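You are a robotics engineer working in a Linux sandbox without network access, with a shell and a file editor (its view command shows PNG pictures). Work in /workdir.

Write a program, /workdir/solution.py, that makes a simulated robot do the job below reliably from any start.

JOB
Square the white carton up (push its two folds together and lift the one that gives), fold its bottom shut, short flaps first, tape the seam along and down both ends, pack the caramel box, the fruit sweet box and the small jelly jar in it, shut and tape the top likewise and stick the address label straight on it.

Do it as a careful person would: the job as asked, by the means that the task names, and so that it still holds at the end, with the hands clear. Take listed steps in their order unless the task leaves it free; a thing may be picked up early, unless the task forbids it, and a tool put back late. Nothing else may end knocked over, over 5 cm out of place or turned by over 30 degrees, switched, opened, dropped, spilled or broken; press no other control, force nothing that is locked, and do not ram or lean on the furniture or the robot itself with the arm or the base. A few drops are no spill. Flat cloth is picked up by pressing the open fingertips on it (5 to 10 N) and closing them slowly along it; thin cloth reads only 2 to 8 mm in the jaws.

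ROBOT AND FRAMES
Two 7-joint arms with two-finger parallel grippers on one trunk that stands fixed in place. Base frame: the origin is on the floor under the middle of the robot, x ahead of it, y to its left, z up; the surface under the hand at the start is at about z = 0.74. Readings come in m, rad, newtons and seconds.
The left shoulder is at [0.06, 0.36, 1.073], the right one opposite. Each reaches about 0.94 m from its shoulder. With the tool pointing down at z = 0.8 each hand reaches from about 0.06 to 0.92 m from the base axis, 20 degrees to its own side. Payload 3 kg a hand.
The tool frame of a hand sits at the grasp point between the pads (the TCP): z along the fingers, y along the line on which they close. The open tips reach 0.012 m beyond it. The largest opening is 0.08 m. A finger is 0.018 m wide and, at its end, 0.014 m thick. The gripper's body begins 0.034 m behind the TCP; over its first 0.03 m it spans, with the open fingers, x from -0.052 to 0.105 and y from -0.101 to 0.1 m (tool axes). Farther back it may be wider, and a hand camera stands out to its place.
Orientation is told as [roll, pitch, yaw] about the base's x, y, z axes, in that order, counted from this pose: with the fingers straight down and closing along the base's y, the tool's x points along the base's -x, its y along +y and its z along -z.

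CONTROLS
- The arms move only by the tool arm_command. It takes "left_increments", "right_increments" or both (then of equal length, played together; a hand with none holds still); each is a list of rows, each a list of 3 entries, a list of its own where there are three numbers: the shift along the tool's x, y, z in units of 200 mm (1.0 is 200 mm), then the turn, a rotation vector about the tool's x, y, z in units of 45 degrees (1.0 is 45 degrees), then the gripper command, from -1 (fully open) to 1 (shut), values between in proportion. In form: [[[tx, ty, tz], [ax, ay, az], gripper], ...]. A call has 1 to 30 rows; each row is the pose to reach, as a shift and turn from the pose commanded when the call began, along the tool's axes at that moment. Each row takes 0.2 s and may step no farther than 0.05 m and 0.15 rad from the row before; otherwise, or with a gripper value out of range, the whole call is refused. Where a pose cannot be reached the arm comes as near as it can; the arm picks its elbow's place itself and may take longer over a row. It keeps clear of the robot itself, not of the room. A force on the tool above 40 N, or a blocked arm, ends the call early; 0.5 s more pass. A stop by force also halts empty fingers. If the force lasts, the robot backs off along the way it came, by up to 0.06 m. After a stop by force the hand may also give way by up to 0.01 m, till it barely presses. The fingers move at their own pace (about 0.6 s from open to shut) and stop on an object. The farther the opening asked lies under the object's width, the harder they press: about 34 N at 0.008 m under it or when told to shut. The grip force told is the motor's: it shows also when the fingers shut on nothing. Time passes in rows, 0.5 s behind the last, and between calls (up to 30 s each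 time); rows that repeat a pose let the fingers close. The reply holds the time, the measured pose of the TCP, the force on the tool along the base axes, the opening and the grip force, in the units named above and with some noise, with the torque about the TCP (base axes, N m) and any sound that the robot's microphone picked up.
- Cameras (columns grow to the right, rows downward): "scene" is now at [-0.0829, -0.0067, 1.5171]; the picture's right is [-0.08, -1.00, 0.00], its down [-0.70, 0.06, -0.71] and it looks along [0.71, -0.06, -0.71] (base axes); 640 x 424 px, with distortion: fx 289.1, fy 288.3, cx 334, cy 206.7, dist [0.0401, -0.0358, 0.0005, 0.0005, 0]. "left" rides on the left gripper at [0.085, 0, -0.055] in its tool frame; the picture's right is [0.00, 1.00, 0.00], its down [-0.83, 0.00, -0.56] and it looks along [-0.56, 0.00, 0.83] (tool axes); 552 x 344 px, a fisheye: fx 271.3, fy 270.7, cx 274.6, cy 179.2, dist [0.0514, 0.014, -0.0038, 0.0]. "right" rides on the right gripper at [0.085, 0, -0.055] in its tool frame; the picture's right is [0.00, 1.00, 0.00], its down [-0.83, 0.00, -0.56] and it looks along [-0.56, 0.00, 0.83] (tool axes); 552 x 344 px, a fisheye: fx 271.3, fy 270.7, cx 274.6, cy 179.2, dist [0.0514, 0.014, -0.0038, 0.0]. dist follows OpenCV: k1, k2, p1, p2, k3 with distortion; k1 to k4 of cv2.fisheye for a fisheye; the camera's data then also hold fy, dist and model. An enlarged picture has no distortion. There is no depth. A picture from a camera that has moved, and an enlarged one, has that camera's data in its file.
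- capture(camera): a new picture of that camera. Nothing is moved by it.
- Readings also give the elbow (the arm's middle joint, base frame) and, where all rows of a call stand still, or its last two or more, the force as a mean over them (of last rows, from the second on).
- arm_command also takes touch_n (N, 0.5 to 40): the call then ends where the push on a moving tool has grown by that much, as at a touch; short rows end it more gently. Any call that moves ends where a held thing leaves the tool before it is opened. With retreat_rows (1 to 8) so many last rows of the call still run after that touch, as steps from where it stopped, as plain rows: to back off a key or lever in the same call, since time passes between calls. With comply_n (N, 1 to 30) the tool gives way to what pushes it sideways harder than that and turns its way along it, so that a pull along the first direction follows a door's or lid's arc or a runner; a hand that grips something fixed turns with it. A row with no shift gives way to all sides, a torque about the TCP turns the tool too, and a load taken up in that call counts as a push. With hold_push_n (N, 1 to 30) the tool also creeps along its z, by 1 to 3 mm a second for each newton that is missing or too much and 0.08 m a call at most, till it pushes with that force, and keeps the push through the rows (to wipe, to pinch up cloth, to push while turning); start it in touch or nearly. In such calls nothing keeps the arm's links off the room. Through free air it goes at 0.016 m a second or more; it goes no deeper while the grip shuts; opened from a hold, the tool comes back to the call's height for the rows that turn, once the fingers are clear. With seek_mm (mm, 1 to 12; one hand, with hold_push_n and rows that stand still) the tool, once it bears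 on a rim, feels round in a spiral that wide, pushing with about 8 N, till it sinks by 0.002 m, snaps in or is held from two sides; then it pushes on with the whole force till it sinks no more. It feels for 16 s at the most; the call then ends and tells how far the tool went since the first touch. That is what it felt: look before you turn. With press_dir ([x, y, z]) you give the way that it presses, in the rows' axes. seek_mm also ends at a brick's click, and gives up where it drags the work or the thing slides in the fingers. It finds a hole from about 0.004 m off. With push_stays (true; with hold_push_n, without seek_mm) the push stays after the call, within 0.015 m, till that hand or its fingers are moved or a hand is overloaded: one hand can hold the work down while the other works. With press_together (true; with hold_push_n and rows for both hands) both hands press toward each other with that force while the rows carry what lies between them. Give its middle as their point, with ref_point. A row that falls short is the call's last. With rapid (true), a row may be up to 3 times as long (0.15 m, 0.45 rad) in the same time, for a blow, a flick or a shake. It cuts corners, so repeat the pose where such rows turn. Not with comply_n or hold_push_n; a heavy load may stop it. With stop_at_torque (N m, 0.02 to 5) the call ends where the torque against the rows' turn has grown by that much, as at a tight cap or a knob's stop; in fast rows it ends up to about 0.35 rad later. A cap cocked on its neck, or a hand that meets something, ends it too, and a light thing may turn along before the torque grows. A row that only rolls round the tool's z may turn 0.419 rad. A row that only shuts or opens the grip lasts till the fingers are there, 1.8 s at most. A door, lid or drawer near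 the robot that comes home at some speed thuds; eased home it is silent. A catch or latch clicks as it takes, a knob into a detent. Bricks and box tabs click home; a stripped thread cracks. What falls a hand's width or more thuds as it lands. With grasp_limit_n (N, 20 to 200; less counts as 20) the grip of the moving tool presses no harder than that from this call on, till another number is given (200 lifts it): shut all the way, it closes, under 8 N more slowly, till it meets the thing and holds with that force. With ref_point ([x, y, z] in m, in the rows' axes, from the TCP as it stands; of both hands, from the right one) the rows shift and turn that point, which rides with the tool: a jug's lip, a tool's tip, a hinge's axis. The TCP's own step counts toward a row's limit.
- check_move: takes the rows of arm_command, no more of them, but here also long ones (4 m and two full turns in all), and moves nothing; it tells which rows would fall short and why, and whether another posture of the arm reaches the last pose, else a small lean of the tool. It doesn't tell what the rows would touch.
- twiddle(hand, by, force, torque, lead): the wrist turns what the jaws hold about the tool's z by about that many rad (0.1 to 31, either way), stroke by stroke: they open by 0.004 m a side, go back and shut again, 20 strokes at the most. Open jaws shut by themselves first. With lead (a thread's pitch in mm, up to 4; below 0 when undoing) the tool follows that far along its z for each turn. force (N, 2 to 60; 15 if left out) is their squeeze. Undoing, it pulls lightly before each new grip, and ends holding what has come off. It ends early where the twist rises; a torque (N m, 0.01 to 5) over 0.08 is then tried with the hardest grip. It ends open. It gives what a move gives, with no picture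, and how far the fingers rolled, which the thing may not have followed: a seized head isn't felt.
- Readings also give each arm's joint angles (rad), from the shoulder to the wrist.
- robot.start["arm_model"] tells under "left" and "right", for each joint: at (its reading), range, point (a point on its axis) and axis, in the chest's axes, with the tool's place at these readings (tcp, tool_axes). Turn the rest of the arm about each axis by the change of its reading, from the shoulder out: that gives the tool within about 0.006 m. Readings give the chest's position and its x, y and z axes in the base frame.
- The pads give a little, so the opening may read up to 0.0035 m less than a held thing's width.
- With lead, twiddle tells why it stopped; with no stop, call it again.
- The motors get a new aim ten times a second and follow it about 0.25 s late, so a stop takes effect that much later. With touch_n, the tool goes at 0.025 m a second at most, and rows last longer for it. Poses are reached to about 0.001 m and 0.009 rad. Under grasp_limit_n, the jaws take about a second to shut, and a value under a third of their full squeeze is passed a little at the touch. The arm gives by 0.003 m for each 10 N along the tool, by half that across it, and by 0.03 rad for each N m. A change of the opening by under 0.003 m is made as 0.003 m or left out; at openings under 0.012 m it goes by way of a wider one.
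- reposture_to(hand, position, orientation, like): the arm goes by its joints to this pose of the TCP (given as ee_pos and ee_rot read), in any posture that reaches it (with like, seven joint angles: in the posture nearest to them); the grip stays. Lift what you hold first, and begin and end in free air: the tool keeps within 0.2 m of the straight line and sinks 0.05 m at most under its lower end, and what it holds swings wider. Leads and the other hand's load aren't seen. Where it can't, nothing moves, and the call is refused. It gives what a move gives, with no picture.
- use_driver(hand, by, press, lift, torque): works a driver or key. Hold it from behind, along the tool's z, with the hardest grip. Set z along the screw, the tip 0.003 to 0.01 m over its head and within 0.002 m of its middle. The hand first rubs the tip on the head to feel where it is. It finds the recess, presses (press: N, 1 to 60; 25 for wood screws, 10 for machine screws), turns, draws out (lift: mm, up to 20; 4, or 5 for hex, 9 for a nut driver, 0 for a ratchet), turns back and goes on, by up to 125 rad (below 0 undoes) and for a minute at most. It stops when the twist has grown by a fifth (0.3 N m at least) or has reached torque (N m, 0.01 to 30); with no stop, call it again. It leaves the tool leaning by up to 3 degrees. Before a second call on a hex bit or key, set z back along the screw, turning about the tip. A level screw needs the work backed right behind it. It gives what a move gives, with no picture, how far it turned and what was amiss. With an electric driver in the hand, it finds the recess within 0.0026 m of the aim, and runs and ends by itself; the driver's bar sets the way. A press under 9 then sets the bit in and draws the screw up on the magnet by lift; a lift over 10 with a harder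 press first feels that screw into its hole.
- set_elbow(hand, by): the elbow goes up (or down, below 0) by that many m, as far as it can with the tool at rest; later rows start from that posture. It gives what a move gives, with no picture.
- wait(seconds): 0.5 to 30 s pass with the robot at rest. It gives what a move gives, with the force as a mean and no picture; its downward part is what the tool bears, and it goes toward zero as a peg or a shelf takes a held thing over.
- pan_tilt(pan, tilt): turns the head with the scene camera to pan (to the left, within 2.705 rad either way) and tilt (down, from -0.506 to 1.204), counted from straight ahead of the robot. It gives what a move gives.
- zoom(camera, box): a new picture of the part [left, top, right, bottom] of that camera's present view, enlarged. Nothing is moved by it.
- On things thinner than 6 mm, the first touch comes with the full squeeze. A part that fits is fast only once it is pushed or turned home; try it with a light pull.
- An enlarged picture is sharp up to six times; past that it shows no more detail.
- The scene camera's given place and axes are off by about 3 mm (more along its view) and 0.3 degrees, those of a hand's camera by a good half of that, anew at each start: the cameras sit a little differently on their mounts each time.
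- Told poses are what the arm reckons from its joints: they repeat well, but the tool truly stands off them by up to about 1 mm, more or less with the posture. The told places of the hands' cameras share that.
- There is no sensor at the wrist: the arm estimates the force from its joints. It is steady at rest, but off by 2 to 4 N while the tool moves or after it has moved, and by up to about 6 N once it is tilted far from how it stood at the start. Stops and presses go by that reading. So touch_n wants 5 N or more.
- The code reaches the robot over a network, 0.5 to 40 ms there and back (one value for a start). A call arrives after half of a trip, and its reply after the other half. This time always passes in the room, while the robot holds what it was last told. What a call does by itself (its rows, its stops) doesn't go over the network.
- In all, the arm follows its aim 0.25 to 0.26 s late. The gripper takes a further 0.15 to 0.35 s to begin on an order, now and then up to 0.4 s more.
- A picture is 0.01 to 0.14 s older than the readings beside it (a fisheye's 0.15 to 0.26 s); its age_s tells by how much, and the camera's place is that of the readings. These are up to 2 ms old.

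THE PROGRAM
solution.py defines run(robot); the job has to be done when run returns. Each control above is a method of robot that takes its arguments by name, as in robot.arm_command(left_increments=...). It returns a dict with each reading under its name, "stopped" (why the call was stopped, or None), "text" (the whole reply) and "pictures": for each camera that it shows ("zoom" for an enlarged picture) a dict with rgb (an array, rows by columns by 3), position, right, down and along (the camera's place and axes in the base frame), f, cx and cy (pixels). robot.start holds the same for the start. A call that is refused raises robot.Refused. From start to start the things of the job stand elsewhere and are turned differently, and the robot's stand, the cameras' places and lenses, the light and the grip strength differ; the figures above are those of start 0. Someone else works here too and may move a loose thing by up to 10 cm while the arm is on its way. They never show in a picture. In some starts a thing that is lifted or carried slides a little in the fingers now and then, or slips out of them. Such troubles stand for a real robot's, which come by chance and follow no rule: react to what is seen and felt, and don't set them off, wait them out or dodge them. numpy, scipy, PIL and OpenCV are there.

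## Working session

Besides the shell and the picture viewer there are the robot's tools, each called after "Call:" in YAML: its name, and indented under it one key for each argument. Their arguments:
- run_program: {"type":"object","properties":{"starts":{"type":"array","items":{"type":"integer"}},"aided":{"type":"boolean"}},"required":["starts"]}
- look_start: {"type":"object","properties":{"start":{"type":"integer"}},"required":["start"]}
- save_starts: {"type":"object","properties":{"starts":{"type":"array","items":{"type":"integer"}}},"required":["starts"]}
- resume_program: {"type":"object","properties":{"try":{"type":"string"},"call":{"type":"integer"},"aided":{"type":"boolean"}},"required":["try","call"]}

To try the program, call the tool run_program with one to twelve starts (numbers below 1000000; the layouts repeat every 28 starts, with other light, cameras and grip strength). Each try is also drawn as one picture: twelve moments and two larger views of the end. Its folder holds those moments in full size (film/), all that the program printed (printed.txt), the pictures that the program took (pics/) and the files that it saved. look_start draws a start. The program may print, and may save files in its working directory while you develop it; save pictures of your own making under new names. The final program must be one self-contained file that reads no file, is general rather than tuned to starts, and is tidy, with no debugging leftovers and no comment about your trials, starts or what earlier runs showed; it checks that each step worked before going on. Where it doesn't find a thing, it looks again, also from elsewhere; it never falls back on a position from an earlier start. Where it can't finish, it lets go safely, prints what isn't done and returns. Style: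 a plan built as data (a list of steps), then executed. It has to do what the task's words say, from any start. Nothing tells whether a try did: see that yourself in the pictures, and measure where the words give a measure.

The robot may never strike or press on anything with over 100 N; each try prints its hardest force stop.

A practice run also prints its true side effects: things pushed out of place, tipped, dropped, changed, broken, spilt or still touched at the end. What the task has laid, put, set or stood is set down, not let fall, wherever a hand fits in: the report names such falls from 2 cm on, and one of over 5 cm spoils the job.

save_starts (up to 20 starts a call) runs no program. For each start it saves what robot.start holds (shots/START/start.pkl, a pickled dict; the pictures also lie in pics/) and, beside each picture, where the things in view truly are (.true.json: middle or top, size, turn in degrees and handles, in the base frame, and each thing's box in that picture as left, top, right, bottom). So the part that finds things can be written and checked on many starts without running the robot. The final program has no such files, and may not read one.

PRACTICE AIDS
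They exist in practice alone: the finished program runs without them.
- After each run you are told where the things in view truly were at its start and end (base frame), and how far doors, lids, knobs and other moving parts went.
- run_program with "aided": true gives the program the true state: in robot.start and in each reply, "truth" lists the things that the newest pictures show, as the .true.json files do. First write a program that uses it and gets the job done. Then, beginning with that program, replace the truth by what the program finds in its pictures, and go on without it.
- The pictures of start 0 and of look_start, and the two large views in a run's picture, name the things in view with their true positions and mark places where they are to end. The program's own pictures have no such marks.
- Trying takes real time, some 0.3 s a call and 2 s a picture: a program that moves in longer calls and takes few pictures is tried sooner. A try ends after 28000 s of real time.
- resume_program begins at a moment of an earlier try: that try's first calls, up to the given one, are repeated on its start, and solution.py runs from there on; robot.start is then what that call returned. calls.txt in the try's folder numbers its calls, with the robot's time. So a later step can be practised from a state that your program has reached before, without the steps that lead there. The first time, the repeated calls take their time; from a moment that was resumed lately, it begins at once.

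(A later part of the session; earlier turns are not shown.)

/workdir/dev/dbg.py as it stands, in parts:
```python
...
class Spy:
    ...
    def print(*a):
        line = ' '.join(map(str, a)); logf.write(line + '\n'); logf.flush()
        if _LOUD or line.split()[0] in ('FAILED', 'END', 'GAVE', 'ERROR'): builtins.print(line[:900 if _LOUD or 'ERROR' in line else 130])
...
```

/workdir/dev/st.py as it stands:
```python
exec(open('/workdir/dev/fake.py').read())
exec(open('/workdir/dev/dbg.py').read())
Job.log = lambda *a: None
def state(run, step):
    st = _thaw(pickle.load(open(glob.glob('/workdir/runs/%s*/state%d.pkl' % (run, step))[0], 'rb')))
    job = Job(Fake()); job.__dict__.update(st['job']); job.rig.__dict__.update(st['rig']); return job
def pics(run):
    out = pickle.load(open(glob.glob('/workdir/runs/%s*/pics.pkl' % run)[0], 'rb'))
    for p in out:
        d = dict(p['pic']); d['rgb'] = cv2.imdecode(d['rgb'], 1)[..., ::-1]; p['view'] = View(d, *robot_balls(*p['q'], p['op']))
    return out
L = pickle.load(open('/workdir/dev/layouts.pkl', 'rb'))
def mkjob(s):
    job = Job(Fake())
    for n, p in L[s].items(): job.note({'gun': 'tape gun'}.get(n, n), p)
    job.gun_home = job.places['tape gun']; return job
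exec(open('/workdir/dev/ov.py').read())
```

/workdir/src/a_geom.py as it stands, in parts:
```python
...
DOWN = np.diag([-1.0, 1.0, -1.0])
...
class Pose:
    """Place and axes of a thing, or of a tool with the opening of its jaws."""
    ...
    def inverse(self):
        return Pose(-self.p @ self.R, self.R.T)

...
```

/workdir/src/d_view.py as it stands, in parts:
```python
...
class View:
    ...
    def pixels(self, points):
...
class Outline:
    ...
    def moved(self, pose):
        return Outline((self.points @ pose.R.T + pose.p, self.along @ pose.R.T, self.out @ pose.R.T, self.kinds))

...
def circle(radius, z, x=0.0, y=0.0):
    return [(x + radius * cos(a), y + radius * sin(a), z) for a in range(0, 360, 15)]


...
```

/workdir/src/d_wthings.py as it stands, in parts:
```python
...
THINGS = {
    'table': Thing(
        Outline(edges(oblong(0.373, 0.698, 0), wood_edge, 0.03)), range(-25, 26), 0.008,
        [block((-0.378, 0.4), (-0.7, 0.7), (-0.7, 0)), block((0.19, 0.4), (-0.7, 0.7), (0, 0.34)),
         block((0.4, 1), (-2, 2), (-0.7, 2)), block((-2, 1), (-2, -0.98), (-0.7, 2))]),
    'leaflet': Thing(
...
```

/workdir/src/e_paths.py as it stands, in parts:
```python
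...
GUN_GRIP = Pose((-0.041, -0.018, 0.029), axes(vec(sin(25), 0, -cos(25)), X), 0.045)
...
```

```bash
cd /workdir && cat dev/ov.py && export OMP_NUM_THREADS=1; python3 - <<'E'
exec(open('dev/st.py').read())
P=pics('068_start10')
sel=[p for p in P if p['cam']=='right' and 'tape the' in p['tag']]
print([(p['n'],p['tag']) for p in sel])
sel2=[p for p in P if p['cam']=='left' and 'pack' in p['tag']]
print([(p['n'],p['tag']) for p in sel2])
def hp(p,h): return Pose(p['rep'][h+'_ee_pos'], Rotation.from_euler('xyz', p['rep'][h+'_ee_rot']).as_matrix() @ DOWN)
ims=[]
for p in [sel[0]]+[q for q in sel if q['n'] in (489,)]+[sel[-1]]:
    im=np.ascontiguousarray(p['view'].rgb[...,::-1].astype(np.uint8)); x,y=p['view'].pixels(THINGS['tape gun'].outline.moved(hp(p,'right')@GUN_GRIP.inverse()).points)
    for a,b in zip(x,y): cv2.circle(im,(int(a),int(b)),2,(0,255,0),-1)
    ims.append(im)
for p in sel2: ims.append(np.ascontiguousarray(p['view'].rgb[...,::-1].astype(np.uint8)))
ims=ims[:12]
while len(ims)%3: ims.append(ims[0]*0)
cv2.imwrite('view/m.png',cv2.resize(np.vstack([np.hstack(ims[i:i+3]) for i in range(0,len(ims),3)]),None,fx=.8,fy=.8,interpolation=cv2.INTER_AREA))
E
```

```text
def overlay(v, pan):
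    ac=pan.outward(v.eye); im=np.ascontiguousarray(v.rgb[...,::-1].astype(np.uint8))
    i,o=v.colours(pan.points-0.003*ac),v.colours(pan.points+0.003*ac)
    for x,y,a,k,ii,oo in zip(*v.pixels(pan.points),ac,pan.kinds,i,o):
        s=k(ii,oo)
        if norm(a)>0 and abs(x)<3000 and abs(y)<3000: cv2.circle(im,(int(x),int(y)),2,(255,0,0) if np.isnan(s) else (0,255,0) if s>0.15 else (0,0,255),-1)
    return im
def bgr(v): return np.ascontiguousarray(v.rgb[...,::-1].astype(np.uint8))
def grid(ims, cols=2, w=552, h=344):
    ims=[cv2.resize(i,(w,h),interpolation=cv2.INTER_AREA) for i in ims]; ims+=[ims[0]*0]*(-len(ims)%cols)
    cv2.imwrite('/workdir/view/m.png',np.vstack([np.hstack(ims[i:i+cols]) for i in range(0,len(ims),cols)]))
[(188, 'tape the bottom'), (216, 'tape the bottom'), (226, 'tape the bottom'), (489, 'tape the top'), (512, 'tape the top'), (531, 'tape the top'), (555, 'tape the top'), (565, 'tape the top'), (589, 'tape the top'), (592, 'tape the top')]
[(312, 'pack the caramel box'), (330, 'pack the caramel box'), (337, 'pack the caramel box'), (340, 'pack the fruit sweet box'), (355, 'pack the fruit sweet box'), (362, 'pack the fruit sweet box'), (366, 'pack the jelly jar'), (378, 'pack the jelly jar'), (385, 'pack the jelly jar')]
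```

View /workdir/view/m.png

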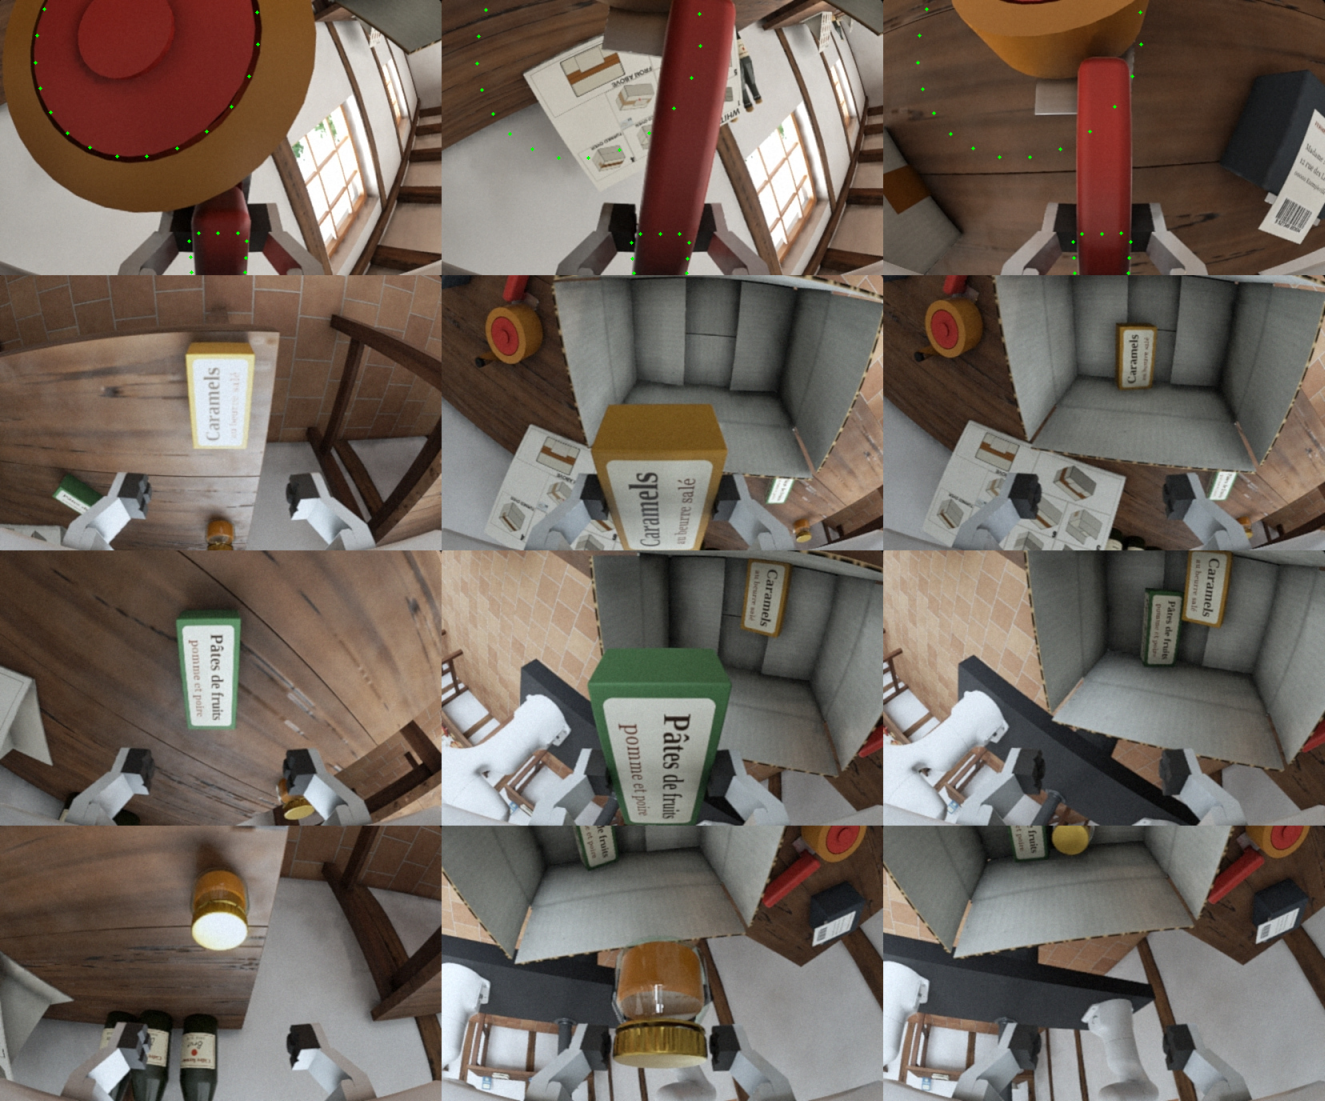

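```bash
cd /workdir && wc -c src/* && cat src/a_geom.py src/c_rig.py
```

```text
 3934 src/a_geom.py
 5156 src/b_arm.py
13634 src/c_rig.py
10491 src/d_view.py
 5560 src/d_wthings.py
12316 src/e_paths.py
13246 src/f_job.py
29128 src/g_steps.py
 2334 src/h_plan.py
95799 total
from collections import namedtuple
from contextlib import suppress
from copy import copy
from itertools import islice, product

import cv2
import numpy as np
from scipy import ndimage
from scipy.optimize import least_squares
from scipy.spatial.transform import Rotation

# ---------------------------------------------------------------- geometry

X, Y, Z = np.eye(3)
TABLE = 0.74
HANDS = ('left', 'right')
SIDE = {'left': -1, 'right': 1}
DOWN = np.diag([-1.0, 1.0, -1.0])


class Failed(Exception):
    """A step did not work."""


class Unreachable(Failed):
    """No way was found for an arm."""


def vec(*a):
    return np.array(a, float)


def sin(deg):
    return np.sin(np.radians(deg))


def cos(deg):
    return np.cos(np.radians(deg))


def norm(v):
    return np.linalg.norm(v, axis=-1)


def unit(v):
    return v / norm(v)[..., None]


def heading(v):
    return np.degrees(np.arctan2(v[1], v[0]))


def wrap(deg, period=360):
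    return (deg + period / 2) % period - period / 2


def turn(axis, deg):
    return Rotation.from_rotvec(axis * np.radians(deg)).as_matrix()


def axes(z, x):
    """The frame with this z axis whose x axis is nearest to x."""
    z = unit(z)
    x = unit(x - z * (x @ z))
    return np.stack([x, np.cross(z, x), z], 1)


def steps(a, b, size):
    return np.linspace(a, b, int(np.ceil(abs(b - a) / size)) + 1)


class Pose:
    """Place and axes of a thing, or of a tool with the opening of its jaws."""

    def __init__(self, p, R, opening=0.0):
        self.p, self.R, self.opening = np.array(p, float), R, opening

    def __add__(self, shift):
        return Pose(self.p + shift, self.R, self.opening)

    def __sub__(self, shift):
        return Pose(self.p - shift, self.R, self.opening)

    def __matmul__(self, inner):
        return Pose(self.p + self.R @ inner.p, self.R @ inner.R, inner.opening)

    def inverse(self):
        return Pose(-self.p @ self.R, self.R.T)

    def at(self, *local):
        return self.p + self.R @ vec(*local)

    def all(self, points):
        return np.array(points)[:, :3] @ self.R.T + self.p

    def jaws(self, opening):
        return Pose(self.p, self.R, opening)

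    def turned(self, R, about):
        return Pose(about + R @ (self.p - about), R @ self.R, self.opening)


def laid(x, y, yaw):
    return Pose((x, y, TABLE), turn(Z, yaw))


def place_of(pose):
    return vec(*pose.p[:2], heading(pose.R[:, 0]))


def between(poses, step=0.03, angle=0.12):
    """Evenly spaced poses through the given ones, without the first."""
    out = []
    for a, b in zip(poses, poses[1:]):
        rv = Rotation.from_matrix(a.R.T @ b.R).as_rotvec()
        n = int(max(1, np.ceil(norm(b.p - a.p) / step), np.ceil(norm(rv) / angle)))
        for k in np.arange(1, n + 1) / n:
            out.append(Pose(a.p + (b.p - a.p) * k, a.R @ Rotation.from_rotvec(rv * k).as_matrix(), b.opening))
    return out


class Box:
    """A block in the room: middle, axes and half sizes."""

    def __init__(self, c, R, half):
        self.c, self.R, self.half = np.array(c, float), R, np.array(half, float)

    def at(self, *local):
        return self.c + self.R @ vec(*local)


def distance(boxes, points):
    """How far each point is from the nearest of the boxes."""
    R = np.float32([box.R for box in boxes]).transpose(2, 0, 1)
    middle, half = np.float32([(box.c @ box.R, box.half) for box in boxes]).transpose(1, 2, 0)[..., None]
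    d = np.abs(R @ np.float32(points).reshape(-1, 3).T - middle) - half
    return (np.sqrt((np.maximum(d, 0) ** 2).sum(0)) + np.minimum(d.max(0), 0)).min(0).reshape(points.shape[:-1])


def apart(a, a_radii, b, b_radii):
    """The least gap between two sets of balls, for each row of their middles."""
    squares = np.einsum('nki,nki->nk', a, a)[:, :, None] + np.einsum('nki,nki->nk', b, b)[:, None] - 2 * a @ b.transpose(0, 2, 1)
    return (np.sqrt(np.abs(squares)) - (a_radii[:, None] + b_radii)).min((1, 2))


# ---------------------------------------------------------------- moving the robot

Way = namedtuple('Way', 'cost index track opening')
Pair = namedtuple('Pair', 'cost left right')


def other(hand):
    return HANDS[hand == 'left']


def crowding(gaps):
    """How awkward it is for the arms to work with these gaps between them."""
    return 40 * max(0, 0.04 - gaps.min()) if gaps.min() > 0.012 else np.inf


def rest(hand):
    return Pose((0.3, -SIDE[hand] * 0.52, 1.15), DOWN)


class Rig:
    """The robot, with what is known of the room round it."""

    def __init__(self, robot):
        self.robot = robot
        self.reading = robot.wait(seconds=0.5)
        self.opening = {h: self.width(h) for h in HANDS}
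        self.load = {h: [] for h in HANDS}
        self.views = {}
        self.room = {'table': [Box((1.0, 0, TABLE), np.eye(3), (0.62, 1.5, 0.1))],
                     'stand': [Box((-0.15, 0, 1.0), np.eye(3), (0.15, 0.13, 0.62)),
                               Box((0, 0, TABLE - 0.1), np.eye(3), (0.18, 0.6, 0.1))]}
        self.random = np.random.default_rng(0)
        self.seeds = np.clip(self.random.normal(Q_EASY, 1.0, (70, 7)), Q_LOW, Q_HIGH)

    def imagine(self, without=(), load=(), **things):
        """The robot in a room that lacks some things and has others, with this load in its right hand."""
        rig = copy(self)
        rig.room = {name: boxes for name, boxes in self.room.items() if name not in without} | things
        rig.load = {'left': [], 'right': list(load)}
        return rig

    def joints(self, hand):
        return np.array(self.reading[hand + '_joint angles'])

    def pose(self, hand):
        R = Rotation.from_euler('xyz', self.reading[hand + '_ee_rot']).as_matrix() @ DOWN
        return Pose(self.reading[hand + '_ee_pos'], R, self.opening[hand])

    def width(self, hand):
        return self.reading[hand + '_grip_width']

    def play(self, paths, aimed=None, **options):
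        """Runs the rows of one hand or both; tells whether they were stopped early.

        A hand that bears on something keeps its push, unless the pose at which it was last aimed is given.
        """
        count = max(map(len, paths.values()))
        for first in range(0, count, 30):
            rows, ends = {}, {}
            for hand, path in paths.items():
                now = aimed or self.pose(hand)
                part = [path[min(i, len(path) - 1)] for i in range(first, min(count, first + 30))]
                rows[hand + '_increments'] = [
                    [(now.R.T @ (to.p - now.p) / 0.2).tolist(),
                     (Rotation.from_matrix(now.R.T @ to.R).as_rotvec(degrees=True) / 45).tolist(),
                     float(np.clip(1 - to.opening / 0.04, -1, 1))] for to in part]
                self.opening[hand], ends[hand] = part[-1].opening, part[-1].p
            aimed = aimed and part[-1]
            self.reading = self.robot.arm_command(**rows, **options)
            if self.reading['stopped']:
                return True
            if 'out of reach' in self.reading['text'] and (aimed or max(norm(self.pose(hand).p - ends[hand]) for hand in ends) > 0.012):
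                raise Failed('an arm cannot follow its path')
        return False

    def move(self, hand, *poses, step=0.02, **options):
        return self.play({hand: between([self.pose(hand), *poses], step)}, **options)

    def move_both(self, goals, step=0.02, **options):
        return self.play({h: between([self.pose(h), goals[h]], step) for h in goals}, **options)

    def progress(self, hand, path):
        """To which pose of the path the hand has got."""
        return np.argmin([norm(pose.p - self.pose(hand).p) for pose in path])

    def retrace(self, paths, count):
        """Takes the hands back along their paths, by so many poses at most."""
        self.play({hand: between([self.pose(hand), *path[self.progress(hand, path[1:])::-1][:count - 1]]) for hand, path in paths.items()})

    def jaws(self, hand, opening, **options):
        if opening != self.opening[hand]:
            self.play({hand: [self.pose(hand).jaws(opening)]}, **options)

    def fitted(self, hand, path, way):
        """The path, shifted along this way so that it begins level with the hand."""
        return [pose + way * ((self.pose(hand).p - path[0].p) @ way) for pose in path]

    def press(self, hand, path, way, force, **options):
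        """Follows the path from where the hand is while pushing this way with this force."""
        for first in range(0, len(path) - 1, 29):
            self.play({hand: self.fitted(hand, path[first:first + 30], way)},
                      hold_push_n=force, press_dir=(way @ self.pose(hand).R).tolist(), **options)

    def balls(self, hand, Q, opening=None):
        fingers = finger_balls(self.opening[hand] if opening is None else opening)
        return body(hand, Q, fingers + self.load[hand])

    def gaps(self, points, ignore=()):
        """How far each point is from the nearest thing in the room."""
        return distance([box for name in self.room if name not in ignore for box in self.room[name]], points)

    def hand_gap(self, hand, poses, ignore=()):
        """The least gap between the hand with its load and the room at these poses."""
        balls = np.vstack([HAND_BALLS, finger_balls(poses[0].opening) + self.load[hand]])
        return (self.gaps(np.array([pose.all(balls) for pose in poses]), ignore) - balls[:, 3]).min()

    def clearance(self, hand, Q, ignore=(), opening=None):
        """For each row of joint angles, the least gap between this arm and anything else."""
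        middles, radii = self.balls(hand, Q, opening)
        gaps = [(self.gaps(middles[:, FOOT:], ignore) - radii[FOOT:]).min(1),
                apart(middles[:, WRIST:], radii[WRIST:], middles[:, :FOOT + 1], radii[:FOOT + 1]) - 0.02]
        if 'arm' not in ignore:
            gaps.append(apart(middles, radii, *self.balls(other(hand), self.joints(other(hand))[None])) - 0.01)
        return np.min(gaps, 0)

    def ways(self, hand, paths, ignore=(), dislike=0.0):
        """Postures in which the arm can follow one of the paths, best first; later paths are disliked by so much each."""
        found = []
        for index, path in enumerate(paths):
            if dislike and found and found[0].cost < dislike * index + 0.1:
                break
            poses = path[:1] + between(path, 0.04, 0.15)
            if self.hand_gap(hand, poses, ignore) < 0:
                continue
            tight = 60 * max(0, 0.02 - self.hand_gap(hand, poses, [*ignore, 'table']))
            Q = stances(hand, path[0], np.vstack([self.joints(hand), self.seeds]))
            if not len(Q):
                continue
            tracks, miss = follow(hand, poses, Q)
            for track in tracks[miss < 1e-3]:
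                middles, radii = body(hand, track[:4] if 'pushed' in ignore else track)
                arm = self.gaps(middles[:, FOOT:FLANGE]) - radii[FOOT:FLANGE]
                links = arm[:, :WRIST - FOOT].min()
                if links > 0.012 and arm.min() > 0 and self.clearance(hand, track, ignore, path[0].opening).min() > 0:
                    moves = norm(np.diff(track, axis=0))
                    cost = (0.1 * norm(track - Q_EASY).mean() + 0.05 * (moves.sum() + norm(track[0] - self.joints(hand)))
                            + np.maximum(0, moves - 0.4).sum() + 3 * max(0, 0.3 - slack(track).min())
                            + 10 * max(0, 0.07 - links, 0.03 - arm.min()) + tight + dislike * index)
                    found.append(Way(cost, index, track, path[0].opening))
            found.sort(key=lambda way: way.cost)
        return found

    def pairs(self, paths, ignore=()):
        """Ways for the left and the right arm that keep clear of each other, best first."""
        sides = []
        for hand in HANDS:
            ways = self.ways(hand, paths[hand], ['arm', *ignore])
            ways = [way for index in range(len(paths[hand])) for way in [w for w in ways if w.index == index][:16:2]]
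            sides.append([(way, *self.balls(hand, way.track[np.linspace(0, len(way.track) - 1, 20).astype(int)], way.opening))
                          for way in ways])
        found = [Pair(left.cost + right.cost + crowding(apart(*a, *b)), left, right) for (left, *a), (right, *b) in product(*sides)
                 if left.index == right.index or 'alike' not in paths]
        return sorted((pair for pair in found if pair.cost < np.inf), key=lambda pair: pair.cost)

    def route(self, hand, goal):
        """Joint angles by way of which the arm gets to the goal through free air."""
        start = self.joints(hand)
        ends = self.clearance(hand, np.array([start, goal])) - 0.002

        def free(a, b):
            Q = np.linspace(a, b, int(np.abs(b - a).max() / 0.04) + 2)
            need = np.minimum(ends[0] + 0.04 * norm(Q - start), ends[1] + 0.04 * norm(Q - goal))
            return (self.clearance(hand, Q) > np.minimum(0.03, need)).all()

        if free(start, goal):
            return [goal]
        trees = [[[start]], [[goal]]]
        for i in range(600):
            share = self.random.uniform(-0.2, 1.2)
            via = np.clip(self.random.normal(start + share * (goal - start), min(0.8, 0.15 + i / 200)), Q_LOW + 0.05, Q_HIGH - 0.05)
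            if self.clearance(hand, via[None])[0] < 0.03:
                continue
            joined = []
            for tree in trees:
                nearest = sorted(tree[1:], key=lambda branch: norm(branch[-1] - via))[:2]
                branch = next((b for b in tree[:1] + nearest if free(b[-1], via)), None)
                if branch:
                    tree.append(branch + [via])
                    joined.append(branch)
            if len(joined) == 2:
                return joined[0][1:] + [via] + joined[1][::-1]
        return None

    def swing(self, hand, goal, stride=0.7):
        start = self.joints(hand)
        for q in np.linspace(start, goal, int(np.abs(goal - start)[:6].max() / stride) + 2)[1:]:
            to = tool_pose(hand, q)
            try:
                self.reading = self.robot.reposture_to(
                    hand=hand, position=to.p.tolist(), like=q.tolist(),
                    orientation=Rotation.from_matrix(to.R @ DOWN).as_euler('xyz').tolist())
            except self.robot.Refused:
                if stride < 0.3:
                    raise
                self.swing(hand, q, 0.2)
            if self.reading['stopped']:
                raise Failed('the %s arm was stopped on its way' % hand)

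    def travel(self, hand, goal):
        """Takes the arm to these joint angles; tells whether it got there."""
        route = self.route(hand, goal)
        try:
            for q in route or []:
                self.swing(hand, q)
        except self.robot.Refused:
            return False
        return bool(route)

    def approach(self, hand, paths, ignore=(), dislike=0.0):
        """Takes the hand to the beginning of the path that suits the arm best, and tells which one that is."""
        for way in self.ways(hand, paths, ignore, dislike)[:12:2]:
            if self.travel(hand, way.track[0]):
                self.jaws(hand, way.opening)
                return way.index
        raise Unreachable('the %s arm finds no way there' % hand)

    def approach_either(self, paths, ignore=(), dislike=0.0):
        """As approach, with the empty hand that suits best; gives that hand and its path."""
        rated = [(way.cost, hand) for hand in HANDS if not self.load[hand] for way in self.ways(hand, paths, ['arm', *ignore], dislike)[:1]]
        if not rated:
            raise Unreachable('neither arm finds a way there')
        hand = min(rated)[1]
        self.park(other(hand))
        return hand, self.approach(hand, paths, ignore, dislike)

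    def approach_both(self, paths, ignore=()):
        """Takes each hand to the beginning of one of its paths, and gives these paths."""
        for pair in self.pairs(paths, ignore)[:20:5]:
            ways = pair._asdict()
            order = sorted(HANDS, key=lambda h: -self.clearance(h, ways[h].track[:1], ignore)[0])
            if self.clearance(order[0], ways[order[0]].track[:1], ignore)[0] < 0:
                self.park(order[1])
            if all(self.travel(hand, ways[hand].track[0]) for hand in order):
                chosen = {hand: paths[hand][ways[hand].index] for hand in HANDS}
                self.move_both({hand: chosen[hand][0] for hand in HANDS})
                return chosen
        raise Unreachable('the arms find no way there together')

    def park(self, *hands):
        for hand in hands:
            goal = rest(hand).jaws(self.opening[hand])
            if norm(self.pose(hand).p - goal.p) > 0.02:
                self.approach(hand, [[goal], [goal + Z * 0.1 + Y * SIDE[hand] * 0.1]], dislike=2)

    def view(self, camera, around=None):
        """A new picture; an enlarged one if points are given that it should show."""
        (a, a_size), (b, b_size) = (self.balls(hand, self.joints(hand)[None]) for hand in HANDS)
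        parts = np.vstack([a[0], b[0]]), np.hstack([a_size, b_size])
        if around is None:
            self.views[camera] = View(self.robot.capture(camera=camera)['pictures'][camera], *parts)
            return self.views[camera]
        height, width, _ = self.views[camera].rgb.shape
        x, y = self.views[camera].pixels(np.array(around))
        box = np.clip([x.min(), y.min(), x.max(), y.max()], 0, [width, height] * 2).astype(int)
        return View(self.robot.zoom(camera=camera, box=box.tolist())['pictures']['zoom'], *parts)
```

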